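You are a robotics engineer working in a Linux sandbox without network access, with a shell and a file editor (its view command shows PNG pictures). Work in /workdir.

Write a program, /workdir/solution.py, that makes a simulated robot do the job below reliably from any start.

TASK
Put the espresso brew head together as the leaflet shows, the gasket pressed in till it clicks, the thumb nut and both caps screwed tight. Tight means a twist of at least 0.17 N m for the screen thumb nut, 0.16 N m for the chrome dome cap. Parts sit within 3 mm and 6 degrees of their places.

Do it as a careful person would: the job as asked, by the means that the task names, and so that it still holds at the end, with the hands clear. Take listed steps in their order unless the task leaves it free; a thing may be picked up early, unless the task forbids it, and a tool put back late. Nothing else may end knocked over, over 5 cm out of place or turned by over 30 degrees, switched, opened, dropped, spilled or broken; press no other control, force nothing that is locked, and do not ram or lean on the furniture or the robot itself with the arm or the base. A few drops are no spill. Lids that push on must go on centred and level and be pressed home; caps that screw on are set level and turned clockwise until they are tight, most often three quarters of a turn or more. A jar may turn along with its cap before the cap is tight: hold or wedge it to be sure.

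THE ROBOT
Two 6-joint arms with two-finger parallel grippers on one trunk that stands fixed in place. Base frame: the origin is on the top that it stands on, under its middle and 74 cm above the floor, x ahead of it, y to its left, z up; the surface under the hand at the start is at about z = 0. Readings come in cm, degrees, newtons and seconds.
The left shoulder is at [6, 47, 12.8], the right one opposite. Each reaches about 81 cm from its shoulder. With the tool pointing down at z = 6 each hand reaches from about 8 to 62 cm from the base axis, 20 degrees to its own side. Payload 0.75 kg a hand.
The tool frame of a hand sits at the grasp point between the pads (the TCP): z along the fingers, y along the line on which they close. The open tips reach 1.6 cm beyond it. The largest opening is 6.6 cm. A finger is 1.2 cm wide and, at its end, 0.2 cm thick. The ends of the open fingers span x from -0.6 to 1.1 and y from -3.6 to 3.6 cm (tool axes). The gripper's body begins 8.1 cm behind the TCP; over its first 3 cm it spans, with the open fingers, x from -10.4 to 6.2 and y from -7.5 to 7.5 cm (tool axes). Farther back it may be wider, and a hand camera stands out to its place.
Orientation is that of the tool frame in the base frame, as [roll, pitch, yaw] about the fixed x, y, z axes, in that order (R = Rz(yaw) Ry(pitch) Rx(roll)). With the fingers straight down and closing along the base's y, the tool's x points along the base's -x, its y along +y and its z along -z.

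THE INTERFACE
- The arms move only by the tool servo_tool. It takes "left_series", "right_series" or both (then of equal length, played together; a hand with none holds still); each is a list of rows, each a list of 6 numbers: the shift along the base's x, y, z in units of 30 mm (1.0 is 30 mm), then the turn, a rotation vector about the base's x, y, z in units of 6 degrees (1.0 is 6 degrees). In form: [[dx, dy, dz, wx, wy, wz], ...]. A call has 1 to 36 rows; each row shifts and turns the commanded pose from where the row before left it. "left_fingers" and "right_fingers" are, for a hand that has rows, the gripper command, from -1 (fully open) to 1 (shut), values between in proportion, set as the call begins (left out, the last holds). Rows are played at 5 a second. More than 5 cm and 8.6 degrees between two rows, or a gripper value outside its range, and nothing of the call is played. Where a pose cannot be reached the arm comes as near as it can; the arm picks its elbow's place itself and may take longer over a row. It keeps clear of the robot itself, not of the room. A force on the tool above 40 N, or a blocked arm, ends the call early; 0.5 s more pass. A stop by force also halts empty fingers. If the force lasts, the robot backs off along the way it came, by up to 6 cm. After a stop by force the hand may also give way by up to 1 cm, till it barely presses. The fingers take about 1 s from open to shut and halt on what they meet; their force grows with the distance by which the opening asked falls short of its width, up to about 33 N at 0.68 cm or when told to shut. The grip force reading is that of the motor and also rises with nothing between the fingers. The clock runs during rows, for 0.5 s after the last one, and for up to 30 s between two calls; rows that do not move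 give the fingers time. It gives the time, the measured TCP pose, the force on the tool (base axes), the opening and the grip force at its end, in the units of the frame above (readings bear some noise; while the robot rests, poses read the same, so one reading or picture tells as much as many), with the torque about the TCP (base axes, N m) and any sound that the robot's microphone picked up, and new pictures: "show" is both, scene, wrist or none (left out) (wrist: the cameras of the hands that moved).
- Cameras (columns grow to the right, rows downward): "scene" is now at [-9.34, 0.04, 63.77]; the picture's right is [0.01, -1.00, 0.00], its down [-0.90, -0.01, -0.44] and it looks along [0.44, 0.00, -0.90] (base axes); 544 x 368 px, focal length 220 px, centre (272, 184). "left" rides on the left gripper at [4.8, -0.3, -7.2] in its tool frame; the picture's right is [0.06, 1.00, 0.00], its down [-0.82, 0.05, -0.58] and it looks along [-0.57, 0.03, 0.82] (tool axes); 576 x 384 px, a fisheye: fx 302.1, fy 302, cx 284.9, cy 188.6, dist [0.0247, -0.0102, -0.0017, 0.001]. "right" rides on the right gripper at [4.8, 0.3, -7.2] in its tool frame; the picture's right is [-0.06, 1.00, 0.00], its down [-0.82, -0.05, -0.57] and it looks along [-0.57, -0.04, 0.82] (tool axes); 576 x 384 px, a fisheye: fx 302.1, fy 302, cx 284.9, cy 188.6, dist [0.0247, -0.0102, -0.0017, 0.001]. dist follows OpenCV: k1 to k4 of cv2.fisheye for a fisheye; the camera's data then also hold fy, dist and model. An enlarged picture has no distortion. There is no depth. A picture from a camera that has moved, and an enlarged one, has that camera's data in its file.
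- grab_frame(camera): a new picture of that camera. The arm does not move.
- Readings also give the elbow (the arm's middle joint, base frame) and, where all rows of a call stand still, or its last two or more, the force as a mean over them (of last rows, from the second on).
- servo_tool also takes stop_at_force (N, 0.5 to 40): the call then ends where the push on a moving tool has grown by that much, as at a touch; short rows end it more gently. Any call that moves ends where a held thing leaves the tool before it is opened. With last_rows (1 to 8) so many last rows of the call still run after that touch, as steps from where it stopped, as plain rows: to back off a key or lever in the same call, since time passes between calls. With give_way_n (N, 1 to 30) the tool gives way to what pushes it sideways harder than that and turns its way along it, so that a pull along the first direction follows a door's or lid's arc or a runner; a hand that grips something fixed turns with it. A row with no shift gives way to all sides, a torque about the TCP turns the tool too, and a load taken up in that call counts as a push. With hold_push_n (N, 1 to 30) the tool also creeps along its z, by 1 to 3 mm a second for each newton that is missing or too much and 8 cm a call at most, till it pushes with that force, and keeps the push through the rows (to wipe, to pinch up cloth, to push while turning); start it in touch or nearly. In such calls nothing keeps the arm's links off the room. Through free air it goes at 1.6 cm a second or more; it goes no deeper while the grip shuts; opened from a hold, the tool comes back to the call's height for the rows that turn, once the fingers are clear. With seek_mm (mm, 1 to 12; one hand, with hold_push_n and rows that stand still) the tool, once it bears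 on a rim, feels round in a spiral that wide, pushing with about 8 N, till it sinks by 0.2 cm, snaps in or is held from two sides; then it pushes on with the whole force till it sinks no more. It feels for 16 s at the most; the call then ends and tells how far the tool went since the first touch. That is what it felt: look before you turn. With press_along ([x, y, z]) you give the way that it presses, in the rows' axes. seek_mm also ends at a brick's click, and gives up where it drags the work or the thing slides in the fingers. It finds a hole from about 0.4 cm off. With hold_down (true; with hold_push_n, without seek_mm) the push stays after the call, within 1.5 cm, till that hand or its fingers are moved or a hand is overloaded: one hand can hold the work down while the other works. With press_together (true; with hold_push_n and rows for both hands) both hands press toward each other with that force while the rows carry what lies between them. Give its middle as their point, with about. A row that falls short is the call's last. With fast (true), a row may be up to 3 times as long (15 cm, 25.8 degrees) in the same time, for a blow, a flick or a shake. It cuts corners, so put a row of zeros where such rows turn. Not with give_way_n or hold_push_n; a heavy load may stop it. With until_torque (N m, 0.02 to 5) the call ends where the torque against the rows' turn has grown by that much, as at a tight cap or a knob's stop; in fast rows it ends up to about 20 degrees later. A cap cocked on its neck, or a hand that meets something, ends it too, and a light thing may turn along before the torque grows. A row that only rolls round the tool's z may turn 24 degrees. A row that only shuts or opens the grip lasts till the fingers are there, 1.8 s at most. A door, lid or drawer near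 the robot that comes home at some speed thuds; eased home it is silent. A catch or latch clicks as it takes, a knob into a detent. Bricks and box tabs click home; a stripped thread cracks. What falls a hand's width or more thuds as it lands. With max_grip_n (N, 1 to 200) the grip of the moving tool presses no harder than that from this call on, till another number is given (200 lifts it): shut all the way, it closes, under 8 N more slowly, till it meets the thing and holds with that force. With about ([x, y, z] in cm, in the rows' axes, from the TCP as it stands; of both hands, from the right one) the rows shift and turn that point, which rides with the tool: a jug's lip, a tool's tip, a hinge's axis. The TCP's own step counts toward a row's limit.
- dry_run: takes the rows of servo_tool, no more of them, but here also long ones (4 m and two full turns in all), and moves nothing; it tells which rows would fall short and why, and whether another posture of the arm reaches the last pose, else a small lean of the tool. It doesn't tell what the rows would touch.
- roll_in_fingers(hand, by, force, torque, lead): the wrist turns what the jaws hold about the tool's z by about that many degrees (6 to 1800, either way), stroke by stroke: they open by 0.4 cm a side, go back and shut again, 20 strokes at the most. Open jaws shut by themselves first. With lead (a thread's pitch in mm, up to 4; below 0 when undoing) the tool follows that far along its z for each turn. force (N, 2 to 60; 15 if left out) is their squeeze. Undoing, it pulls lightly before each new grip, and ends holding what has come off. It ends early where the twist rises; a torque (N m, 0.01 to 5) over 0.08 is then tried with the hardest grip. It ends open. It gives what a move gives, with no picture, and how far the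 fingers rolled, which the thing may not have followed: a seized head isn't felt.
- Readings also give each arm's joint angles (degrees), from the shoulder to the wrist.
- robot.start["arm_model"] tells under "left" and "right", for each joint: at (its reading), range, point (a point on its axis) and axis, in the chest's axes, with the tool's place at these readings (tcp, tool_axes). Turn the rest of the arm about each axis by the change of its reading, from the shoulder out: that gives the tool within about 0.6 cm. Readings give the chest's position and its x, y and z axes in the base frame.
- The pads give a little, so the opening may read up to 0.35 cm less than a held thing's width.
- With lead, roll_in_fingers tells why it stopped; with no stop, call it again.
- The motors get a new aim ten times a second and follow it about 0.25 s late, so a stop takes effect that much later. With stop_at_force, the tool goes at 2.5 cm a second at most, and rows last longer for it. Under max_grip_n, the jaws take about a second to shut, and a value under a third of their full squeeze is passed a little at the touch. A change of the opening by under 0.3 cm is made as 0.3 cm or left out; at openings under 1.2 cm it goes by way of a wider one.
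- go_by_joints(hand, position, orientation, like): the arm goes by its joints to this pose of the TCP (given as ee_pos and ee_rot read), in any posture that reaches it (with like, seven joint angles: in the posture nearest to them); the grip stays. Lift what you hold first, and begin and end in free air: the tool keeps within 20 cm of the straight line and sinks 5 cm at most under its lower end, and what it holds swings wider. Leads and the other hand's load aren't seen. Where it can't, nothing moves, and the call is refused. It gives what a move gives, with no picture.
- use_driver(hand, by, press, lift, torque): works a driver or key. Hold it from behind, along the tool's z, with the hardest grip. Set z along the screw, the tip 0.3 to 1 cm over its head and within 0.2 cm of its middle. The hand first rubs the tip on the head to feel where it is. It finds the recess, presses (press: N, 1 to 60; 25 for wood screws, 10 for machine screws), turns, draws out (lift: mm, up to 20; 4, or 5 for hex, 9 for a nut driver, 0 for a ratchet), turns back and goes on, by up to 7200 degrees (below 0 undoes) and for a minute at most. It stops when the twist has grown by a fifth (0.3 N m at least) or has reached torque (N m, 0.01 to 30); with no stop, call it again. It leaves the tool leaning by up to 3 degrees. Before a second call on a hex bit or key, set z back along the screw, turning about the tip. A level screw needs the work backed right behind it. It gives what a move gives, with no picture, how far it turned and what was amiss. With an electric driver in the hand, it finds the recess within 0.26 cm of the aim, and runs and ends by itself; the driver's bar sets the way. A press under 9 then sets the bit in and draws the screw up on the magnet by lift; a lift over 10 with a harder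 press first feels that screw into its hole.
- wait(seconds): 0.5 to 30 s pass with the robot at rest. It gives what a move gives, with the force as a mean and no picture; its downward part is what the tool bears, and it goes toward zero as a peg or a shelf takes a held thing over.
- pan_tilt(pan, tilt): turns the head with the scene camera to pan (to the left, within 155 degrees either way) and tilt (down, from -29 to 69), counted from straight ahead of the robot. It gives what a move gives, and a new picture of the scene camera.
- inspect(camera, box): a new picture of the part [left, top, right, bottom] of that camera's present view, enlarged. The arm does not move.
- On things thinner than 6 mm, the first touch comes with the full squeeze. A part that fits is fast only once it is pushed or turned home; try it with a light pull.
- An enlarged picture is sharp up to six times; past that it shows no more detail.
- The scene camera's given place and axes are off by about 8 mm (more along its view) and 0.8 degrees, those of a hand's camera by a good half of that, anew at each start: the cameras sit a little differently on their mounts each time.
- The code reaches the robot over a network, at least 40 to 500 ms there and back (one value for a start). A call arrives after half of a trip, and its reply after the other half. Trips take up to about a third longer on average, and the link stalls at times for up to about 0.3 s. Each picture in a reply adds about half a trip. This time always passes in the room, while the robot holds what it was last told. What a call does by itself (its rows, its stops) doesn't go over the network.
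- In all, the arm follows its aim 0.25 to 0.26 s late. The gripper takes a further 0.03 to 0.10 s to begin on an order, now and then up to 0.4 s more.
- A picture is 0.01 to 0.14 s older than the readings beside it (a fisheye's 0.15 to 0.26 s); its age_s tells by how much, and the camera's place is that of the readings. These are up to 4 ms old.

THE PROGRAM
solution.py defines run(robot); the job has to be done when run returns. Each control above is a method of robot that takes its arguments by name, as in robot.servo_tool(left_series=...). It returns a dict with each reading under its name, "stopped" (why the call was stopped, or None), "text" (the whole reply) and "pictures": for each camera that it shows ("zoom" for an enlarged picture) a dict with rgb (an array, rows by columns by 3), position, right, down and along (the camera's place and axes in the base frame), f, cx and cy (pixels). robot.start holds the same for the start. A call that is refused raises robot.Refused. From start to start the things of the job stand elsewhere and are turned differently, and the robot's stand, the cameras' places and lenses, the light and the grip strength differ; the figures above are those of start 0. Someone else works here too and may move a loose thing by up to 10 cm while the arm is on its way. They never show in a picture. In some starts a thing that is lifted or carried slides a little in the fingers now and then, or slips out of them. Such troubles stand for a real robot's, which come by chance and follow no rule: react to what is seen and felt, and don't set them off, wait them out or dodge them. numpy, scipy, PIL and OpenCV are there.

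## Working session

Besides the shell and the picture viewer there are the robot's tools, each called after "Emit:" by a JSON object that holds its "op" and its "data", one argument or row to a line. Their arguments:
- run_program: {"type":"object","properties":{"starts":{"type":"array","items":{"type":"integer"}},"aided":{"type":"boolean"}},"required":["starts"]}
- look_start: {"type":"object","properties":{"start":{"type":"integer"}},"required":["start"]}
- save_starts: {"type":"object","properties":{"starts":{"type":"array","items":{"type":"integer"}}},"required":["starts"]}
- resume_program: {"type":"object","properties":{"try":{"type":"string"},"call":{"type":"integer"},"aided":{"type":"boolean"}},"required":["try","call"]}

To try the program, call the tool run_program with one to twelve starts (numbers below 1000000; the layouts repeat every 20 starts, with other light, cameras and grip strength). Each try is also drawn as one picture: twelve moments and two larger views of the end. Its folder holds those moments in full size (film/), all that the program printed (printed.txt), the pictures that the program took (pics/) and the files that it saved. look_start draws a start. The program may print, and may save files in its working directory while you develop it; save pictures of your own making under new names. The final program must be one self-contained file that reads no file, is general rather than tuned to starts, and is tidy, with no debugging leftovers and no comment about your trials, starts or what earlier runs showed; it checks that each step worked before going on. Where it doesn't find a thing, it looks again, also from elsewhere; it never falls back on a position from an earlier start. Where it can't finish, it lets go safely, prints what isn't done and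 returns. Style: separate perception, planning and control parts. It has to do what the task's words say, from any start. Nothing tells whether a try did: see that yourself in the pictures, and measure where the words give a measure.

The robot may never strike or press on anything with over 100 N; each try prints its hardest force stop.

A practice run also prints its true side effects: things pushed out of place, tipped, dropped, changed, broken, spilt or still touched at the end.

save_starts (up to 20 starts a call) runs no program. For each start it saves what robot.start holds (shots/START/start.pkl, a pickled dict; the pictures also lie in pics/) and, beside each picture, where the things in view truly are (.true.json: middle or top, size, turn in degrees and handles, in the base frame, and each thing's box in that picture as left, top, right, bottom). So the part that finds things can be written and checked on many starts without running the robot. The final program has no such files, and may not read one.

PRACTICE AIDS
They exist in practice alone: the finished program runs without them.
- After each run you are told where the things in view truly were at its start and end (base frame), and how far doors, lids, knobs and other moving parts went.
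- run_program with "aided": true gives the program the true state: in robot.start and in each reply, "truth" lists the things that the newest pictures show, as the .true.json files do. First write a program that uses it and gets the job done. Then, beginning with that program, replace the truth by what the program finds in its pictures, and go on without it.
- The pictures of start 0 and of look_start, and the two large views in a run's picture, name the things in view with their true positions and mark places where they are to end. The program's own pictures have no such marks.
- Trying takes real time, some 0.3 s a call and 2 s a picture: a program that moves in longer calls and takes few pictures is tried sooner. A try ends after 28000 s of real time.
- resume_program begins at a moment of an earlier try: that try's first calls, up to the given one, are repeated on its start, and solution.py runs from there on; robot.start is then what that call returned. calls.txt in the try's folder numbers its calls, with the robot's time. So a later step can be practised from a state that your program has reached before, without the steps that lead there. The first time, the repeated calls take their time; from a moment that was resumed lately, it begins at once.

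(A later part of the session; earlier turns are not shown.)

```bash
cd /workdir && cat src/f_arm.py src/g_plan.py
```

```text
# ======================================================================================
# The arm model: reach, and the difference between the readings and where the hand truly is
# ======================================================================================

SHOULDERS = {"left": np.array([6.0, 47.0, 12.8]), "right": np.array([6.0, -47.0, 12.8])}
UPPER_ARM, FOREARM, HAND = 30.58, 30.0, 20.0


def skeleton(side, tool):
    """A point on each of the six joint axes, and the axes, for a pose of the tool."""
    shoulder, wrist = SHOULDERS[side], tool[:3, 3] - HAND * tool[:3, 2]
    span = norm(wrist - shoulder)
    across = unit(np.cross(UP, wrist - shoulder))
    cosine = (UPPER_ARM ** 2 + span ** 2 - FOREARM ** 2) / (2 * UPPER_ARM * span)
    rise = np.degrees(np.arccos(np.clip(cosine, -1, 1)))
    elbow = shoulder + UPPER_ARM * turn(-rise * across) @ unit(wrist - shoulder)
    forearm = unit(wrist - elbow)
    axes = [UP, across, across, forearm, unit(np.cross(forearm, tool[:3, 2])), tool[:3, 2]]
    return np.array([shoulder, shoulder, elbow, wrist, wrist, wrist]), np.array(axes)


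class ArmModel:
    """Offsets of the six joints, their sag under the arm's weight, and the camera's mount."""

    SPREAD = np.r_[[4.0] * 6, [0.8] * 4, [0.5] * 3]     # offsets, sags, the mount's turn

    def __init__(self, side, mount):
        self.side = side
        self.given_mount = mount
        self.tips_seen = inv(mount)[:3] @ [0, 0, TIP_Z, 1]
        self.errors = np.zeros(len(self.SPREAD))

    def mount(self, errors=None):
        """The camera in the tool's axes: turned as calibrated, placed as it sees the tips."""
        errors = self.errors if errors is None else errors
        rotation = turn(errors[10:]) @ self.given_mount[:3, :3]
        return pose(UP * TIP_Z - rotation @ self.tips_seen, rotation)

    def true_pose(self, reading, errors=None):
        errors = self.errors if errors is None else errors
        points, axes = skeleton(self.side, reading)
        masses = np.array([points[3], points[3], reading[:3, 3], reading[:3, 3]])
        levers = (np.cross(masses - points[1:5], -UP) * axes[1:5]).sum(1) / [50, 30, 20, 20]
        angles = errors[:6] + np.r_[0, errors[6:10] * levers, 0]
        result = reading
        for point, axis, angle in zip(points[::-1], axes[::-1], angles[::-1]):
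            result = pivot(point, axis * angle) @ result
        return result

    def reading_for(self, true):
        reading = true
        for _ in range(6):
            reading = stepped(reading, step_between(self.true_pose(reading), true))
        return reading

    def camera(self, reading, errors=None):
        return self.true_pose(reading, errors) @ self.mount(errors)


@dataclass
class Sighting:
    """The body as one hand's camera saw it."""
    model: ArmModel
    reading: np.ndarray
    fit: Fit


def calibrate(models, sightings, body):
    """Fits the arms' errors to all sightings of the body. Gives the body's pose."""
    count = len(ArmModel.SPREAD)
    floor = np.diag(np.square([0.04, 0.04, 0.04, 0.1, 0.1, 0.1]))
    weights = [np.linalg.cholesky(inv(inv(s.fit.information + 1e-3 * np.eye(6)) + floor)).T
               for s in sightings]

    def unpack(values):
        errors = dict(zip(models, values[3:].reshape(-1, count)))
        return pose((*values[:2], 0), turn(UP * values[2])), errors

    def misses(values):
        frame, errors = unpack(values)
        result = [errors[model] / ArmModel.SPREAD for model in models]
        for sighting, weight in zip(sightings, weights):
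            camera = sighting.model.camera(sighting.reading, errors[sighting.model])
            off = weight @ step_between(np.eye(4), inv(sighting.fit.frame) @ inv(camera) @ frame)
            result.append(off / (1 + off @ off / 30) ** 0.25)
        return np.concatenate(result)

    first = np.r_[body[:2, 3], heading(body[:3, 0]), np.ravel([model.errors for model in models])]
    body, errors = unpack(least_squares(misses, first, max_nfev=12, ftol=1e-3).x)
    for model in models:
        model.errors = errors[model]
    return body


# ======================================================================================
# Planning: what an arm reaches, what is in its way, and how to take and carry a part
# ======================================================================================

FULL_SPAN = 59.3        # shoulder to wrist, a little short of a straight arm
TRAVEL_HEIGHT = 17.0    # of the tool, with a held part well above the brew head


def stance_of(side, tool):
    """A pose about the shoulder: radius, bearing, height, twist, lean outward and sideways."""
    out = tool[:3, 3] - SHOULDERS[side]
    lean = turn_onto(-UP, tool[:3, 2])
    twist = wrap(heading(turn(-lean) @ tool[:3, 1]) - 90 - heading(out))
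    lean = turn(-UP * heading(out)) @ lean
    return np.array([norm(out[:2]), heading(out), tool[2, 3], twist, -lean[1], lean[0]])


def pose_of(side, stance):
    radius, bearing, height, twist, lean_out, lean_aside = stance
    position = flat(SHOULDERS[side]) + radius * towards(bearing) + height * UP
    return pose(position, turn(UP * bearing) @ turn([lean_aside, -lean_out, 0]) @ fingers_down(twist))


def overreach(model, tool):
    """By how much a pose is beyond the arm's stretch or its wrist's range; 0 or less is fine."""
    reading = model.reading_for(tool)
    points, axes = skeleton(model.side, reading)
    pitch = angle_between(axes[3], axes[5])
    return max(norm(points[3] - points[0]) - FULL_SPAN, (pitch - 121) / 3, (18 - pitch) / 3,
               (angle_between(axes[4], reading[:3, 1]) - 160) / 3,
               10 - norm((points[3] - points[0])[:2]))


def strain(model, tool):
    """The cost of working with an arm so straight that it neither feels nor yields lengthwise."""
    wrist = carry(model.reading_for(tool), -HAND * UP)
    return max(0.0, norm(wrist - SHOULDERS[model.side]) - 56)


def leaned_into_reach(model, tool, slack=0.0):
    """The pose with the least added outward lean that the arm can take."""
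    stance = stance_of(model.side, tool)
    for _ in range(25):
        if overreach(model, pose_of(model.side, stance)) <= slack:
            break
        stance[4] += 2
    return pose_of(model.side, stance)


def solid(*ranges):
    """Points all through a box, closer together across the tool than along it."""
    return box_corners(*(np.linspace(*ends, int(np.ptp(ends) / spacing) + 2)
                         for ends, spacing in zip(ranges, (1.8, 1.8, 4))))


HAND_POINTS = np.concatenate([solid((-10.4, 0), (-3, 3), (-8.1, -11)),
                              solid((-3, 3), (-7.5, 7.5), (-8.1, -14)),
                              solid((3, 6.4), (-2, 2), (-6.2, -12)),
                              solid((-3, 3), (-3, 3), (-14, -23))])


def finger_points(gap):
    return np.concatenate([finger_corners(half, length)
                           for half in (-gap / 2, gap / 2) for length in (1, 2, 3, 4, 6)])


def outside_box(points, low, high):
    beyond = np.maximum(np.subtract(low, points), points - np.asarray(high))
    return norm(np.maximum(beyond, 0), axis=-1) + np.minimum(beyond.max(-1), 0)


def outside_post(points, centre, radius, height):
    radial = norm(points[:, :2] - centre[:2], axis=1)
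    return outside_box(np.c_[radial, points[:, 2]], (-99, -99), (radius, height))


def distance_map(mask):
    """For each cell of the table, how far it is outside a marked area (negative inside)."""
    mask = mask.astype(np.uint8)
    return cv2.distanceTransform(1 - mask, cv2.DIST_L2, 5) - cv2.distanceTransform(mask, cv2.DIST_L2, 5)


def look_up(layer, x, y):
    column = np.clip(np.round(x - Table.XS[0]), 0, len(Table.XS) - 1).astype(int)
    row = np.clip(np.round(y - Table.YS[0]), 0, len(Table.YS) - 1).astype(int)
    return layer[row, column]


class Room:
    """The things that a hand has to keep clear of, but for a part at apart_from.

    Unless told to reckon closely, it takes the brew head for one block.
    """

    CELLS = np.stack(np.meshgrid(Table.XS, Table.YS, [0]), -1)[:, :, 0]

    def __init__(self, table, body, fitted, apart_from, closely):
        self.body, self.fitted, self.closely = body, fitted, closely
        self.parts = [(group[0].place, group[0].kind.shape) for group in table.clusters()
                      if apart_from is None or norm(flat(group[0].place - apart_from)) > 2.5]
        self.to_clutter = distance_map(~table.bare)
        # Whatever large hides the far side of the table counts as the leaflet.
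        hidden = ~table.bare & (self.CELLS[..., 0] > 38)
        if body is not None:
            hidden &= outside_box(carry(inv(body), self.CELLS), -BOARD, BOARD) > 2
        large = cv2.morphologyEx(hidden.astype(np.uint8), cv2.MORPH_OPEN, np.ones((7, 7)))
        self.to_leaflet = distance_map(large)

    def to_brew_head(self, points):
        local = carry(inv(self.body), points)
        return np.min([*(outside_box(local, *box) for box in BODY_BOXES),
                       *(outside_post(local, *post) for post in body_posts(self.fitted))])

    def clearance(self, points):
        """The least distance from these points to anything that stands on the table."""
        x, y, z = points.T
        gaps = [np.maximum(look_up(self.to_leaflet, x - 0.25 * z, y) - 1, z - 28),
                outside_post(points, np.zeros(2), 5.5, 9), np.hypot(x + 0.12 * z, y) - 3]
        for shoulder in SHOULDERS.values():
            gaps += [outside_post(points, shoulder, 11, 2), outside_post(points, shoulder, 7.5, 18)]
        gaps += [outside_post(points, place, shape.radius, shape.height) for place, shape in self.parts]
        if self.body is not None:
            local = carry(inv(self.body), points)
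            gaps.append(outside_box(local, -BOARD, (*BOARD[:2], BOARD_TOP)))
            gaps.append(self.to_brew_head(points) if self.closely else outside_box(local, *HEAD_BLOCK))
        return min(np.min(gap) for gap in gaps)

    def headroom(self, points):
        """The clearance, also from the table and from anything low and unknown on it."""
        x, y, z = points.T
        over_clutter = np.maximum(look_up(self.to_clutter, x, y) - 0.5, z - 2.0)
        return min(self.clearance(points), z.min(), over_clutter.min())


def between_stances(side, first, last):
    count = int(np.ceil(np.max(np.abs(last - first) / [3, 3.5, 3, 7, 5, 5])))
    return [pose_of(side, stance) for stance in np.linspace(first, last, count + 1)[1:]]


def sweep(side, start, end):
    """Poses from one to another that keep within the wrist's range."""
    return between_stances(side, stance_of(side, start), stance_of(side, end))


def routes(model, room, start, end):
    """Ways from one pose to another round the shoulder, drawn in more or less; the best first."""
    first, last = stance_of(model.side, start), stance_of(model.side, end)
    points = np.concatenate([HAND_POINTS, finger_points(OPEN), [UP * 5]])
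    options = []
    for limit in (99, 46, 38, 30):
        inner = [np.r_[np.clip(stance[0], 20, limit), stance[1:]] for stance in (first, last)]
        corners = [first, *inner, last]
        poses = [tool for a, b in zip(corners, corners[1:]) for tool in between_stances(model.side, a, b)]
        clearance = room.clearance(np.concatenate([carry(tool, points) for tool in [start, *poses]]))
        options.append((min(clearance, 3.0) + 0.01 * limit, poses))
    for _, poses in sorted(options, key=lambda option: -option[0]):
        yield [leaned_into_reach(model, tool) for tool in poses[:-1]] + [end]


def viewpoint(model, eye, target, roll=0.0):
    """The tool pose that has the camera at eye, with the target just ahead of the fingers."""
    sight = target - eye
    rotation = fingers_down(heading(sight), angle_between(sight, -UP) - 14) @ turn(UP * roll)
    return pose(eye - rotation @ model.mount()[:3, 3], rotation)


def lookouts_round(model, room, place):
    """Poses from which the camera sees the table all round a place."""
    bearing = heading(place - SHOULDERS[model.side])
    tools = [pose(flat(place) - 4 * towards(bearing + twist) + UP * 23, fingers_down(bearing + twist))
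             for twist in (0, 100, -100)]
    return [tool for tool in (leaned_into_reach(model, tool) for tool in tools) if is_free(model, room, [tool])]


def close_lookouts(model, room, point):
    """Up to three poses for close looks at a point from different sides, past the brew head."""
    bearing, options = heading(point - SHOULDERS[model.side]), []
    for twist in (0, 100, -100, 50, -50, 150, -150):
        for height in (8, 11, 14):
            tool = pose(point + UP * height - 1.5 * towards(bearing + twist), fingers_down(bearing + twist))
            tool = leaned_into_reach(model, tool)
            if is_free(model, room, [tool]) and room.clearance(carry(tool, finger_points(OPEN))) > 1:
                sight = np.linspace(point, (tool @ model.mount())[:3, 3], 20)[2:]
                options.append((room.to_brew_head(sight) < 0.5, tool))
                break
    return [tool for _, tool in sorted(options, key=lambda option: option[0])[:3]]


# Leans of the fingers, tried in turn where an arm has to reach far out or close in.
LEANS = (0, 3, 6, -8, 9, 12, -14, 16, 20, -20, 25, -26, -32)
RELAY_COST = 5.0
TIPS = np.array([0.25, 0.0, TIP_Z])     # the middle between the fingertips, in tool axes


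def held_as_planned(kind, lean):
    """The pose in the tool's axes of a part that stood upright when it was gripped at this lean."""
    rotation = fingers_down(0, lean).T
    return pose([*kind.axis, TIP_Z] - rotation @ UP * (kind.shape.height - kind.depth), rotation)


def holding(held, foot, yaw, up=UP):
    """The tool pose that has a held part stand at foot, with the camera facing yaw."""
    return pose(foot, turn(turn_onto(UP, up)) @ turn(UP * yaw)) @ inv(held)


def opening_for(kind):
    return min(OPEN, kind.width + 1.8)


def is_free(model, room, tools, spare=0.0):
    """Whether the arm reaches all of these poses, with some to spare, and has room for its hand."""
    if any(overreach(model, tool) > -spare for tool in tools):
        return False
    return room.headroom(np.concatenate([carry(tool, HAND_POINTS) for tool in tools])) > 0.5


def plan_on_table(model, room, kind, place, held):
    """The facings at which a part can be taken from the table or put there, as (cost, yaw)."""
    bearing = heading(place - SHOULDERS[model.side])
    options = []
    for twist in range(-150, 151, 15):
        tool = holding(held, place, bearing + twist)
        fingers = room.clearance(carry(tool, finger_points(opening_for(kind))))
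        if fingers > 0 and is_free(model, room, [tool, raised(tool, kind.depth + 1)]):
            hand = room.headroom(carry(tool, HAND_POINTS))
            beside = place + np.outer([-1, 1], towards(bearing + twist + 90)) * (kind.shape.radius + 2)
            clutter = look_up(room.to_clutter, *beside[:, :2].T).min()
            cost = 3 * max(0, 1.5 - fingers) + max(0, 3 - hand) + 0.5 * max(0, 1.5 - clutter)
            options.append((cost + abs(twist) / 90, bearing + twist))
    return sorted(options)


def plan_on_body(model, room, step, held, spare=0.0):
    """The facings at which a held part can be brought to its place on the body, as (cost, yaw)."""
    low, high = (carry(room.body, step.foot(z)) for z in (step.seat, step.entry + 0.8))
    bearing = heading(low - SHOULDERS[model.side])
    options = []
    for twist in range(-120, 121, 15):
        tools = [holding(held, foot, bearing + twist) for foot in (low, high)]
        if is_free(model, room, tools, spare):
            hand = room.clearance(carry(tools[0], HAND_POINTS))
            cost = abs(twist) / 90 + max(0, 3 - hand) + 0.5 * strain(model, tools[0])
            options.append((cost, bearing + twist))
    return sorted(options)


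def plan_stroke(model, room, kind, foot):
    """The cost, the grip and the facing of the start of a long clockwise stroke."""
    bearing = heading(foot - SHOULDERS[model.side])
    yaws = bearing + np.arange(140, -141, -7)
    best = (np.inf, None, None)
    for lean in (lean for lean in LEANS if abs(lean) / 6 + 1 < best[0]):
        held = held_as_planned(kind, lean)
        free = [is_free(model, room, [holding(held, foot + UP * 0.6, yaw)], spare=1.0) for yaw in yaws]
        runs = np.split(yaws, np.flatnonzero(np.diff(free)) + 1)[0 if free[0] else 1::2]
        longest = max(runs, key=len, default=())
        if len(longest) > 10:
            cost = abs(lean) / 6 + 50 / len(longest) + strain(model, holding(held, foot, longest[0])) / 2
            best = min(best, (cost, held, longest[0]), key=lambda plan: plan[0])
    return best


def about_axis(held, angle):
    """The motion, in the tool's axes, that turns a held part clockwise about its axis."""
    return pivot(held[:3, 3], -angle * held[:3, 2])


def free_turn(model, room, tool, held):
    """By how much a held part can be turned clockwise in one stroke."""
    angle = 0
    while angle < 273 and is_free(model, room, [tool @ about_axis(held, angle + 7)], spare=0.3):
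        angle += 7
    return angle


def plan_press(model, room, point, twist):
    """The pose with the least lean that has the fingertips at a point; or None."""
    for lean in LEANS:
        rotation = fingers_down(heading(point - SHOULDERS[model.side]) + twist, lean)
        tool = pose(point - rotation @ TIPS, rotation)
        if is_free(model, room, [tool, raised(tool, 1)]):
            return tool
    return None


@dataclass
class Grip:
    """How an arm is to take a part from the table."""
    cost: float
    model: ArmModel
    kind: Kind
    place: np.ndarray
    yaw: float
    lean: float
    fitter: ArmModel = None     # the arm that it has to be put down for, if it cannot be fitted so

    def tool(self, place=None):
        place = self.place if place is None else place
        return holding(held_as_planned(self.kind, self.lean), place, self.yaw)


def plan_grips(model, room, kind, place, leans):
    """The grips of a part on the table, the better ones first. leans gives the cost of each."""
    for lean, extra in leans.items():
        for cost, yaw in plan_on_table(model, room, kind, place, held_as_planned(kind, lean))[:3]:
            yield Grip(cost + extra + abs(lean) / 5, model, kind, place, yaw, lean)


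def fitting_leans(model, room, step):
    """The leans at which an arm can do a step, each with its cost."""
    leans = {}
    for lean in (lean for lean in LEANS if abs(lean) <= 20):
        plans = plan_on_body(model, room, step, held_as_planned(step.kind, lean), spare=0.7)
        if plans:
            leans[lean] = plans[0][0] + abs(lean) / (2 if step.pitch else 5)
    return leans


def plan_step(models, room, step, place):
    """The grips that a step can begin with, the better ones first."""
    leans = {model: fitting_leans(model, room, step) for model in models}
    fitter = min(models, key=lambda model: min(leans[model].values(), default=np.inf))
    if not leans[fitter]:
        return ()
    relay = dict.fromkeys(LEANS, RELAY_COST + min(leans[fitter].values()))
    direct = [plan_grips(model, room, step.kind, place, leans[model]) for model in models]
    relayed = [(replace(grip, fitter=fitter) for grip in plan_grips(model, room, step.kind, place, relay))
               for model in models]
    return best_first(direct + relayed)


def best_first(plans):
    return heapq.merge(*plans, key=lambda plan: plan.cost)


def free_places(room, models, near):
    """Bare places on the table that these arms reach with ease, the handiest first."""
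    cells = Room.CELLS[::2, ::2].reshape(-1, 3)
    space = np.minimum(look_up(room.to_clutter, *cells[:, :2].T), outside_box(carry(inv(room.body), cells), -BOARD, BOARD))
    for place, shape in room.parts:
        space = np.minimum(space, norm(cells - place, axis=1) - shape.radius)
    radii = np.array([norm(flat(cells - SHOULDERS[model.side]), axis=1) for model in models])
    cost = (np.maximum(8 - space, 0) + 0.5 * np.maximum(radii.max(0) - 50, 0)
            + np.maximum(25 - radii.min(0), 0) + np.maximum(16 - norm(cells, axis=1), 0)
            + 0.05 * norm(cells - near, axis=1))
    usable = (space > 3.5) & (radii.max(0) < 58) & (radii.min(0) > 20) & (cells[:, 0] > 4)
    return [cells[k] for k in np.argsort(cost) if usable[k]]


# How a part can rest on the table. One grip turns it by a quarter turn at most.
UPRIGHT, LYING, UPSIDE_DOWN = range(3)
RESCUE_PLAY = 1.2       # by how much the fingers open beyond the width of a fallen part


def posture_of(frame):
    return int(round(angle_between(frame[:3, 2], UP) / 90))


def resting(shape, held, posture):
    """The frame, in the tool's axes, in which a held part is upright once it rests in a posture."""
    if posture != LYING:
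        return held if posture == UPRIGHT else turned_over(shape, held)
    up = unit(np.cross(held[:3, 2], np.cross([1e-3, 0, -1], held[:3, 2])))
    return pose(middle_of(shape, held) - up * shape.radius, turn(turn_onto(-UP, up)) @ fingers_down(0).T)


def ground_clearance(rest, width):
    """How far the hand is off the table as it puts a part down; below 0 if the fingers touch."""
    hand, fingers = (carry(inv(rest), points)[:, 2].min() for points in (HAND_POINTS, finger_points(width)))
    return hand if fingers > 0.05 else -1.0


@dataclass
class Rescue:
    """How an arm is to take a part that has gone astray, and the posture to put it down in."""
    cost: float
    model: ArmModel
    kind: Kind
    frame: np.ndarray   # the part's pose
    held: np.ndarray
    width: float
    posture: int

    def tool(self, frame=None, back=0.0):
        return (self.frame if frame is None else frame) @ inv(self.held) @ pose(-UP * back)


def odd_grips(kind, frame):
    """Ways to grip a part in any pose: across its axis, a ring by its wall, or from end to end.

    Each is (cost, the part's pose with y along the grip where it can be, the tool's pose, width).
    """
    shape, axis, wall = kind.shape, frame[:3, 2], -kind.axis[1]
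    middle, level = middle_of(shape, frame), unit(np.cross(UP + [1e-4, 0, 0], axis))
    beyond = (shape.height / 2 - 0.6 * kind.depth) * (1 if axis[2] > -0.5 else -1)
    width = 2 * max(r for r, low, top in shape.drums if low <= shape.height / 2 + beyond <= top)
    spins = range(0, 360, 20) if abs(axis[2]) > 0.9 else (0, 180, 20, 160, -20, -160)
    closings = [(turn(spin * axis) @ level, kind.width if wall else width) for spin in spins]
    closings += [(sign * axis, shape.height) for sign in (1, -1) if abs(axis[2]) < 0.6]
    for closing, width in closings:
        across = abs(closing @ axis) < 0.5
        for lean in range(-48, 57, 4) if across else (0, 12, -12, 24):
            along = turn(-lean * closing) @ unit(closing * closing[2] - UP)
            if across:
                tips = middle + beyond * axis + wall * closing + 0.3 * along
                part = pose(frame[:3, 3], np.c_[np.cross(closing, axis), closing, axis])
            else:
                tips, part = middle + min(0.3, 1.3 - shape.radius) * along, frame
            if not (wall and across and along @ axis * np.sign(beyond) > -0.55):
                rotation = np.c_[np.cross(closing, along), closing, along]
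                cost = abs(lean) / 40 + 5 * abs(closing[2]) + 3 * (not across)
                yield cost, part, pose(tips - rotation @ TIPS, rotation), width


def plan_rescues(models, room, kind, frame, worst=UPSIDE_DOWN):
    """The ways to take a part that has gone astray and put it down in a posture, at worst this one."""
    shape = kind.shape
    frames = [frame, turned_over(shape, frame)] if kind.reversible else [frame]
    for cost, part, tool, width in (grip for each in frames for grip in odd_grips(kind, each)):
        held, opened = inv(tool) @ part, finger_points(min(OPEN, width + RESCUE_PLAY))
        grounds = [ground_clearance(resting(shape, held, posture), width) for posture in range(worst + 1)]
        posture = next((posture for posture, ground in enumerate(grounds) if ground > 0.6), None)
        if posture is None or carry(tool, opened)[:, 2].min() < 0.05:
            continue
        way = [tool, tool @ pose(-2 * UP), raised(tool @ pose(-2 * UP), 3)]
        fingers = room.clearance(np.concatenate([carry(each, opened) for each in way]))
        hand = min(grounds[posture], room.headroom(carry(tool, HAND_POINTS)))
        clutter = look_up(room.to_clutter, *carry(tool, opened[opened[:, 2] > 0.5])[:, :2].T).min()
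        cost += (8 * posture + 3 * max(0, 0.8 - fingers) + 20 * (fingers < 0) + 2 * max(0, 2 - hand)
                 + np.clip(1 - clutter, 0, 2))
        for model in models if fingers > -0.35 and hand > 0.5 else ():
            if is_free(model, room, way, spare=0.5):
                yield Rescue(cost + strain(model, tool), model, kind, part, held, width, posture)
```

```bash
cd /workdir && cat src/h_control.py
```

```text
# ======================================================================================
# Control: one arm with its gripper and camera
# ======================================================================================


WIDE_BOX = [90, 0, 480, 190]
ROW_UNITS = np.array([3, 3, 3, 6, 6, 6])


class Trouble(Exception):
    """The job cannot go on."""


class Setback(Exception):
    """Something went wrong that another attempt may put right."""


class Lost(Setback):
    """A part has gone astray from the pose in which it was last known."""

    def __init__(self, kind, frame):
        super().__init__(f"the {kind.name} has gone astray")
        self.kind, self.frame = kind, frame


class Link:
    """The robot and its latest readings."""

    def __init__(self, robot):
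        self.robot = robot
        self.readings = robot.start
        self.heard_click = False

    def call(self, name, **arguments):
        reply = getattr(self.robot, name)(**arguments)
        if "left_ee_pos" in reply:
            self.readings = reply
        self.heard_click |= any(sound in str(reply.get("heard")) for sound in ("click", "snap"))
        return reply


def camera_pose(picture):
    axes = np.array([picture["right"], picture["down"], picture["along"]]).T
    return pose(picture["position"], Rotation.from_matrix(axes).as_matrix())


@dataclass
class Load:
    kind: Kind
    pose: np.ndarray    # in the tool's axes
    gap: float          # of the fingers as they took it
    posture: int = UPRIGHT      # in which it can be put down

    @property
    def rest(self):
        return resting(self.kind.shape, self.pose, self.posture)


class Hand:
    """Takes and gives true poses; the arm model turns them into and from the robot's readings."""

    def __init__(self, link, side):
        self.link, self.side = link, side
        self.command = self.reading
        self.load = None
        picture = link.readings["pictures"][side]
        self.lens = picture["f"], np.array([picture["cx"], picture["cy"]])
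        self.model = ArmModel(side, inv(self.reading) @ camera_pose(picture))

    def read(self, name):
        return self.link.readings[f"{self.side}_{name}"]

    @property
    def reading(self):
        rotation = Rotation.from_euler("xyz", self.read("ee_rot"), degrees=True).as_matrix()
        return pose(self.read("ee_pos"), rotation)

    @property
    def tool(self):
        return self.model.true_pose(self.reading)

    @property
    def camera(self):
        return self.model.camera(self.reading)

    @property
    def gap(self):
        return self.read("finger_gap")

    @property
    def push(self):
        """How hard the tool bears down, the joints' friction included."""
        return self.link.readings.get(f"{self.side}_mean force", self.read("contact_force"))[2]

    @property
    def twist(self):
        """The torque with which the wrist turns clockwise, its friction included."""
        return -np.dot(self.read("torque"), self.reading[:3, 2])

    def play(self, commands, pace=3.5, rest=1, **options):
        """Leads the commanded pose through these poses. Gives the last reply."""
        rows = []
        for command in commands:
            step = step_between(self.command, command)
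            count = int(max(norm(step[:3]) / pace, norm(step[3:]) / 8)) + 1
            rows += [list(step / count / ROW_UNITS)] * count
            self.command = command
        rows += [[0.0] * 6] * rest
        for first in range(0, len(rows), 36):
            reply = self.link.call("servo_tool", **{f"{self.side}_series": rows[first:first + 36]}, **options)
            if reply["stopped"] or "out of reach" in reply["text"]:
                self.command = self.reading
                break
        if self.load is not None and (self.gap < 0.6 * self.load.gap or "left the tool" in reply["text"]):
            load, self.load = self.load, None
            raise Lost(load.kind, self.tool @ load.pose)
        return reply

    def would_clear(self, poses):
        """Whether the robot would let the arm through these poses, clear of its own body."""
        poses = poses[::-(len(poses) // 36 + 1)][::-1]
        commands = [self.command] + [self.model.reading_for(tool) for tool in poses]
        rows = [list(step_between(a, b) / ROW_UNITS) for a, b in zip(commands, commands[1:])]
        return "would meet" not in self.link.call("dry_run", **{f"{self.side}_series": rows})["text"]

    def follow(self, poses, **options):
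        return self.play([self.model.reading_for(tool) for tool in poses], **options)

    def miss(self, goal):
        """The step that is still to go to a true pose."""
        return step_between(self.tool, goal)

    def nudge(self, step, **options):
        return self.play([stepped(self.command, step)], **options)

    def settle(self, goal, across, along):
        """Corrects the command till the tool is at the goal, within these distances if it can."""
        for _ in range(7):
            miss = self.miss(goal)
            if norm(miss[:2]) < across and abs(miss[2]) < along and norm(miss[3:]) < 1.5:
                return
            self.nudge(miss * [0.9, 0.9, 0.9, 0.4, 0.4, 0.4], pace=1.0)
        if norm(self.miss(goal)[:3]) > 0.4 + along:
            raise Setback("the arm does not get there")

    def approach(self, goal, across, along):
        """Goes to a pose near by with the present trail behind the command allowed for, and settles."""
        self.nudge(self.miss(goal) * [1, 1, 0.85, 1, 1, 1], pace=1.5)
        self.settle(goal, across, along)

    def step_down(self, goal, height):
        """One step down that also steers toward the vertical through a pose."""
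        return self.nudge(np.r_[0.6 * self.miss(goal)[:2], -height, 0, 0, 0], rest=3)

    def lower(self, goal, force=4.0):
        """Steps down to a pose, or till something bears the tool. Gives the height that is left."""
        self.step_down(goal, 0.1)
        free = self.push
        for _ in range(25):
            if self.miss(goal)[2] > -0.05:
                break
            self.step_down(goal, 0.35)
            if self.push - free > force:
                self.nudge(np.r_[UP * 0.2, 0, 0, 0])
                break
        return -self.miss(goal)[2]

    def rise(self, height):
        top = self.tool[2, 3] + height
        for _ in range(3):
            goal = raised(self.model.true_pose(self.command), top + 0.1 - self.tool[2, 3])
            self.follow([leaned_into_reach(self.model, goal, 1.0)], pace=1.5, rest=2)
            if self.tool[2, 3] > top - 0.6:
                break

    def seek(self):
        """Feels round for a hole under the load and pushes the load into it."""
        self.play([], rest=2, hold_push_n=4, seek_mm=3)
        self.command = self.reading

    def stroke(self, held, angle, torque, **options):
        """Turns a gripped part clockwise, yielding sideways. Gives how far, and if it resisted."""
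        start, first = self.command, self.reading
        count = int(np.ceil(angle / 7.9))
        reply = self.play([start @ about_axis(held, angle * k / count) for k in range(1, count + 1)],
                          until_torque=torque, give_way_n=2, **options)
        self.command = self.reading
        turned = -np.dot(turn_of(first[:3, :3].T @ self.reading[:3, :3]), held[:3, 2])
        return (turned + 45) % 360 - 45, bool(reply["stopped"])

    def tighten(self, held, angle, torque):
        """Turns a gripped part on by small steps, toward a torque. Gives the most that it held."""
        start, twists, most = (self.tool @ held)[:3, 3], [0.0], 0.0
        for count in range(min(16, int(angle / 3))):
            self.play([self.command @ about_axis(held, 3.0)], rest=3)
            twists.append(self.twist)
            slipping = norm(flat((self.tool @ held)[:3, 3] - start)) > 0.3
            # A single reading counts for less than two in a row.
            most = max(most, min(twists[-2:]), twists[-1] - 0.06)
            if most > torque or slipping or (count > 4 and max(twists) < 0.4 * torque):
                break
        return most

    def holds(self, kind):
        return -0.33 < self.gap - kind.width < 0.25

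    def let_go(self, rise=4.0):
        self.load = None
        self.set_gap(self.gap + 1.9)
        self.rise(rise)

    def set_gap(self, gap, force=200):
        order = float(np.clip(1 - 2 * gap / OPEN, -1, 1))
        return self.play([], rest=3, max_grip_n=force, **{f"{self.side}_fingers": order})

    def look(self, point=None, radius=None, masked=True):
        """A wide picture, or an enlarged one of this radius round a point."""
        box = WIDE_BOX
        if point is not None:
            seen = carry(inv(self.camera), point)
            focal, centre = self.lens
            middle = centre + focal * unit(seen[:2]) * np.radians(angle_between(seen, UP))
            half = np.clip(focal * np.arctan(radius / norm(seen)), 45, 190)
            middle = np.clip(middle, 10, [566, 374])
            box = [int(value) for value in np.clip([middle - half, middle + half], 0, [576, 384]).ravel()]
        view = View(self.link.call("inspect", camera=self.side, box=box)["pictures"]["zoom"])
        return self.without_fingers(view) if masked else view

    def without_load(self, view):
        shape, held = self.load.kind.shape, self.load.pose
        rims = np.concatenate([round_edge(shape.radius, z)[::4, 0] for z in (0, shape.height)])
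        view.cover(carry(inv(self.model.mount()) @ held, rims), margin=0.1)
        return view

    def without_fingers(self, view):
        for half in (-self.gap / 2, self.gap / 2):
            view.cover(carry(inv(self.model.mount()), finger_corners(half)), margin=0.06)
        return view
```

```bash
cd /workdir && cat src/i_workshop.py
```

```text
# ======================================================================================
# The workshop: what is known of it, and the trips and looks that keep that up to date
# ======================================================================================

# Places and facings of the left hand, mirrored for the right one.
SURVEY = (((30, 38, 34), -90), ((20, 20, 33), -150), ((32, 17, 31), -90), ((40, 24, 32), -30))
PARK = (26, 46, 28)
# Where a camera looks at the body from: back toward its shoulder, aside, height, and its roll.
BODY_VIEWS = ((5, 0, 33, 0), (14, 12, 30, 35), (14, -12, 34, -35), (21, 0, 38, 0))
# Where on the brew head the middle of a fallen part may come to lie, in patches for one look each.
PERCHES = (box_corners((-7.2, -3.8), (-1.7, 1.7), (6.8,)),
           np.array([(-0.6, 0, 6.8), (2.2, 0, 8.0)]), np.array([(5.1, 0, 7.0), (8.0, 0, 8.0), (10.5, 0, 7.0)]))
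PLAUSIBLE, CONVINCING = 1.1, 1.3    # scores of a part that was found any way up


def for_side(side, position, yaw=0.0):
    """A fingers-down pose that is given for the left hand."""
    sign = np.sign(SHOULDERS[side][1])
    return pose(np.multiply(position, [1, sign, 1]), fingers_down(yaw * sign))


class Workshop:
    def __init__(self, robot):
        self.link = Link(robot)
        self.hands = [Hand(self.link, side) for side in SHOULDERS]
        self.models = [hand.model for hand in self.hands]
        self.at_work = None     # the hand that is out of its parking place
        self.table = Table()
        self.body = None
        self.sightings = []
        self.loose = [step.kind for step in STEPS]
        self.fitted = []        # (place on the body, shape)
        self.astray = {}        # kind: the pose in which such a part was last known
        self.missed = []        # the places where a part was sought in vain

    def hand_of(self, model):
        return self.hands[self.models.index(model)]

    def room(self, apart_from=None, closely=False):
        return Room(self.table, self.body, self.fitted, apart_from, closely)

    def places(self, kind):
        """Where the loose parts of a kind are thought to stand."""
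        return [place for each, place in zip(self.loose, self.table.assign(self.loose))
                if each is kind and place is not None]

    def way_to(self, hand, goal, beyond=()):
        """Poses up to the travelling height, round to above a goal and down to it; or None.

        The arm has to be free to go on from there through the poses beyond.
        """
        if self.at_work is not hand:
            self.park()
        here = hand.model.true_pose(hand.command)
        up, over = (leaned_into_reach(hand.model, raised(tool, max(0, TRAVEL_HEIGHT - tool[2, 3])))
                    for tool in (here, goal))
        for route in routes(hand.model, self.room(), up, over):
            if hand.would_clear([up, *route, goal, *beyond]):
                return [up, *route, goal]
        return None

    def can_work_at(self, hand, tool):
        """Whether a hand gets to a pose, with some room to move there."""
        around = [pose(0.6 * towards(yaw) - 0.3 * UP) @ tool for yaw in (0, 90, 180, 270)]
        return self.way_to(hand, tool, around) is not None

    def travel(self, hand, goal):
        shift = step_between(hand.tool, goal)
        near = self.at_work is hand and norm(shift[:2]) < 1.0 and norm(shift[3:]) < 20
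        way = [goal] if near else self.way_to(hand, goal)
        if way is None:
            raise Setback("the robot is in its own way")
        self.at_work = hand
        hand.follow(way, rest=2)
        if norm(hand.miss(goal)[:3]) > 3:
            raise Setback("the arm did not get there")

    def park(self):
        if self.at_work is not None:
            self.travel(self.at_work, for_side(self.at_work.side, PARK))
        self.at_work = None

    def survey(self):
        """Looks over the table with both hands, calibrates the arms and finds the things."""
        for hand in self.hands:
            x, y, _ = hand.tool[:3, 3]
            hand.follow([pose((min(x, 33), y, 31), fingers_down(0))], rest=0)
            self.at_work = hand
            self.park()
        looks = []
        for hand in self.hands:
            own = []
            for position, yaw in SURVEY:
                with suppress(Setback):
                    self.travel(hand, for_side(hand.side, position, yaw))
                    own.append((hand.look(masked=False), hand.reading))
            tips = [find_tips(view, hand.model.given_mount, hand.gap) for view, _ in own]
            tips = [point for point in tips if point is not None]
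            if not tips:
                raise Trouble("the fingers could not be seen")
            hand.model.tips_seen = np.median(tips, axis=0)
            own = [(hand.without_fingers(view), reading) for view, reading in own]
            self.calibrate(hand, own)
            looks += [(hand.model, *look) for look in own]
        for model, view, reading in looks:
            self.table.add_look(view, model.camera(reading), self.body)

    def view_body(self, hand, body, behind, aside, height, roll):
        """Goes to one of the viewpoints round the body. Gives the point that it looks at."""
        middle = carry(body, UP * 2.5)
        back = unit(flat(SHOULDERS[hand.side] - middle))
        for extra in range(0, 30, 2):
            eye = flat(middle) + (behind + extra) * back + aside * np.cross(UP, back) + height * UP
            eye[0] = max(eye[0], 16)
            goal = viewpoint(hand.model, eye, middle, roll)
            if overreach(hand.model, goal) < -1:
                break
        with suppress(Setback):     # a look from near there will do
            self.travel(hand, goal)
        return middle

    def calibrate(self, hand, looks):
        """Views the body from several sides, which shows the arm's errors."""
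        rough = self.body
        if rough is None:
            _, rough = max((spot_board(view, hand.model.camera(reading)) for view, reading in looks),
                           key=lambda found: found[0])
        missed = []
        for viewing in BODY_VIEWS:
            middle = self.view_body(hand, rough if self.body is None else self.body, *viewing)
            view = hand.look(middle, 16 if self.seen_by(hand) else 19)
            if not self.sight_body(hand, view, hand.reading):
                missed.append((view, hand.reading))
        if not self.seen_by(hand):
            raise Trouble("the brew head could not be found")
        for view, reading in missed + looks:
            self.sight_body(hand, view, reading)

    def seen_by(self, hand):
        return any(sighting.model is hand.model for sighting in self.sightings)

    def sight_body(self, hand, view, reading):
        camera = hand.model.camera(reading)
        fit = None
        if self.seen_by(hand):
            guess = inv(camera) @ self.body
            ends = carry(guess, box_corners((-8, 8), (0,), (6,)))
            if guess[2, 3] < 5 or not view.shows(view.pixels(ends)).all():
                return False
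            fit = refind_body(view, guess)
        fit = fit or find_body(view, camera)
        if fit is None:
            return False
        self.sightings.append(Sighting(hand.model, reading, fit))
        self.body = calibrate(self.models, self.sightings,
                              camera @ fit.frame if self.body is None else self.body)
        return True

    def look_at_table(self, hand):
        self.table.add_look(hand.look(), hand.camera, self.body)

    def tour(self, near, whole_table):
        """Takes hands to look round a place, or over the whole table. Yields each as it gets there."""
        hands = sorted(self.hands, key=lambda hand: norm(SHOULDERS[hand.side] - near))
        lookouts = [(hands[0], tool) for tool in lookouts_round(hands[0].model, self.room(), near)]
        if whole_table:
            lookouts = [(hand, for_side(hand.side, *place)) for hand in hands for place in SURVEY]
        for hand, tool in lookouts:
            if self.way_to(hand, tool) is not None:
                self.travel(hand, tool)
                hand.set_gap(OPEN)
                yield hand

    def search(self, kind, near):
        """Looks for a standing part of this kind. If there is none, it has gone astray."""
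        for whole_table in (False, True):
            for hand in self.tour(near, whole_table):
                self.look_at_table(hand)
                if self.places(kind):
                    return
        raise Lost(kind, pose(near))

    def miss(self, kind, place):
        """The setback of not finding a part at its place; the second time it has gone astray."""
        again = any(norm(flat(place - other)) < 2.5 for other in self.missed)
        self.table.forget(place, [kind])
        self.missed.append(place)
        return Lost(kind, pose(place)) if again else Setback(f"the {kind.name} is not where it was seen")

    def suspects(self, kind, near, whole_table):
        """Looks for a part that has gone astray. Gives the likeliest places of its middle."""
        others = list(self.loose)
        others.remove(kind)
        known = [place for place in self.table.assign(others) if place is not None]
        seen = []
        for hand in self.tour(near, whole_table):
            view, camera = hand.look(), hand.camera
            hide_brew_head(view, inv(camera) @ self.body, self.fitted)
            seen += suspects_in(view, camera, kind, self.body)
        rated = []
        for point, likeness in gather(seen):
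            newness = 0.7 if floor_under(point, self.body) else 0.1 + self.table.bareness(point)
            taken = any(norm(flat(point - place)) < 2.0 for place in known)
            rated.append((likeness * newness * np.exp(-norm(flat(point - near)) / 25) * (0.1 if taken else 1), point))
        rated.sort(key=lambda each: -each[0])
        return np.reshape([point for rating, point in rated[:3] if rating > 0.04], (-1, 3))

    def circle(self, point):
        """Takes a hand to look closely at a point from several sides. Yields it at each."""
        room, count = self.room(), 0
        for hand in sorted(self.hands, key=lambda hand: abs(norm(flat(point - SHOULDERS[hand.side])) - 36)):
            for tool in close_lookouts(hand.model, room, point):
                if count < 3 and self.can_work_at(hand, tool):
                    self.travel(hand, tool)
                    hand.set_gap(OPEN)
                    count += 1
                    yield hand
            if count > 1:
                break

    def examine(self, kind, points):
        """The score and the pose of a part near one of these neighbouring points, from close looks."""
        middle = points.mean(0)
        radius = 4.8 + norm(points - middle, axis=1).max()
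        looks = [(hand.look(middle, radius), hand.camera) for hand in self.circle(middle)]
        found = [find_any_way_up(looks, kind, point, self.astray[kind][:3, 2]) for point in points if looks]
        return max(found, key=lambda each: each[0], default=(0.0, None))

    def hiding_places(self, kind):
        """Where a part that has gone astray may be: near by, on the brew head or anywhere else."""
        near = middle_of(kind.shape, self.astray[kind])
        yield from self.suspects(kind, near, whole_table=False)[:, None]
        perches = sorted((carry(self.body, patch) for patch in PERCHES), key=lambda patch: norm(patch.mean(0) - near))
        yield from (patch for patch in perches if norm(flat(patch.mean(0) - near)) < 15)
        yield from self.suspects(kind, near, whole_table=True)[:, None]

    def track_down(self, kind):
        """The pose of a part that has gone astray."""
        examined, best = [], (PLAUSIBLE, None)
        for points in self.hiding_places(kind):
            middle = points.mean(0)
            failures = sum(norm(flat(middle - place)) < 2.0 for place in self.missed)
            if failures < 4 and all(norm(middle - other) > 1.5 for other in examined):
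                examined.append(middle)
                best = max(best, self.examine(kind, points), key=lambda found: found[0])
                if best[0] > CONVINCING:
                    break
        if best[1] is None:
            raise Trouble(f"the {kind.name} could not be found")
        return come_to_rest(kind, best[1], self.body)

    def see_part(self, hand, kind, place, reach):
        """Where a part near this place on the table stands, from a close look."""
        shape = kind.shape
        view = hand.look(place + UP * shape.height / 2, shape.radius + shape.height / 4 + reach + 0.4)
        spread = [1, 1, 0.02 if shape.wire else 0.1, 0.4, 0.4, 0.01]
        fit = fit_part(view, inv(hand.camera) @ pose(flat(place)), shape, reach, spread)
        if fit.matches[0] < 0.4:
            raise self.miss(kind, place)
        return (hand.camera @ fit.frame)[:3, 3]

    def see_stray(self, hand, kind, frame, reach):
        """The pose of a part that lies about as given, from a close look."""
        shape = kind.shape
        view = hand.look(middle_of(shape, frame), np.hypot(shape.radius, shape.height / 2) + reach + 0.5)
        finder = Finder([(view, hand.camera)], shape, frame, reach, [0.0])
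        _, rough = finder.rough([frame[:3, 2]])[0]
        return finder.fine(rough, [0.3, 0.3, 0.3, 1, 1, 0.01])[1]

    def see_load(self, hand, fresh=False):
        """Finds out how a part sits in the fingers: fresh from the table, or after it may have slid."""
        kind, held = hand.load.kind, hand.load.pose
        shape = kind.shape
        view = hand.look(carry(hand.tool @ held, UP * shape.height / 2), shape.radius + shape.height / 3 + 0.8)
        mount = hand.model.mount()
        fit = fit_load(view, mount, kind, held, fresh)
        if fit.matches[0] > 0.3:
            hand.load.pose = mount @ fit.frame

    def see_body(self, hand):
        """The body's pose as this hand's camera sees it from here, or None."""
        view, camera = hand.look(), hand.camera
        if hand.load is not None:
            hand.without_load(view)
        fit = refind_body(view, inv(camera) @ self.body, self.fitted, (1, 1, 0.3, 0.7, 0.7, 2))
        if fit is None:
            return None
        self.body = standing(camera @ fit.frame)
        return camera @ fit.frame

    def search_body(self, hand):
        for viewing in BODY_VIEWS:
            view = hand.look(self.view_body(hand, self.body, *viewing), 22)
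            if hand.load is not None:
                hand.without_load(view)
            fit = (refind_body(view, inv(hand.camera) @ self.body, self.fitted)
                   or find_body(view, hand.camera, self.fitted))
            if fit is not None:
                self.body = standing(hand.camera @ fit.frame)
                return
        raise Trouble("the brew head could not be found again")

    def see_on_body(self, hand, kind, body, foot):
        """The pose of a part that should stand at foot on the body; None if it is not about there."""
        shape = kind.shape
        guess = body @ pose(foot)
        view = hand.look(carry(guess, UP * shape.height * 0.7), shape.radius + shape.height / 4 + 1.0)
        others = [(place - foot, other) for place, other in (*BODY, *self.fitted)]
        fit = fit_part(view, inv(hand.camera) @ guess, shape, 0.5, [0.15, 0.15, 0.3, 1, 1, 0.01], others)
        return hand.camera @ fit.frame if fit.matches[0] > 0.4 else None

    def see_in_place(self, hand, step, highest):
        """Whether a hand sees the step's part in its place, its foot between its seat and this height."""
        body = self.see_body(hand)
        foot = step.foot((step.seat + highest) / 2)
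        part = None if body is None else self.see_on_body(hand, step.kind, body, foot)
        if part is None:
            return False
        off = carry(inv(body), part[:3, 3]) - foot
        doubt = 0.7 if step.kind.shape.wire else 0.35
        return norm(off[:2]) < 0.45 and abs(off[2]) < doubt + (highest - step.seat) / 2

    def book(self, step):
        """Notes that a step is done."""
        self.loose.remove(step.kind)
        self.astray.pop(step.kind, None)
        self.fitted.append((step.foot(step.seat), step.kind.shape))
```

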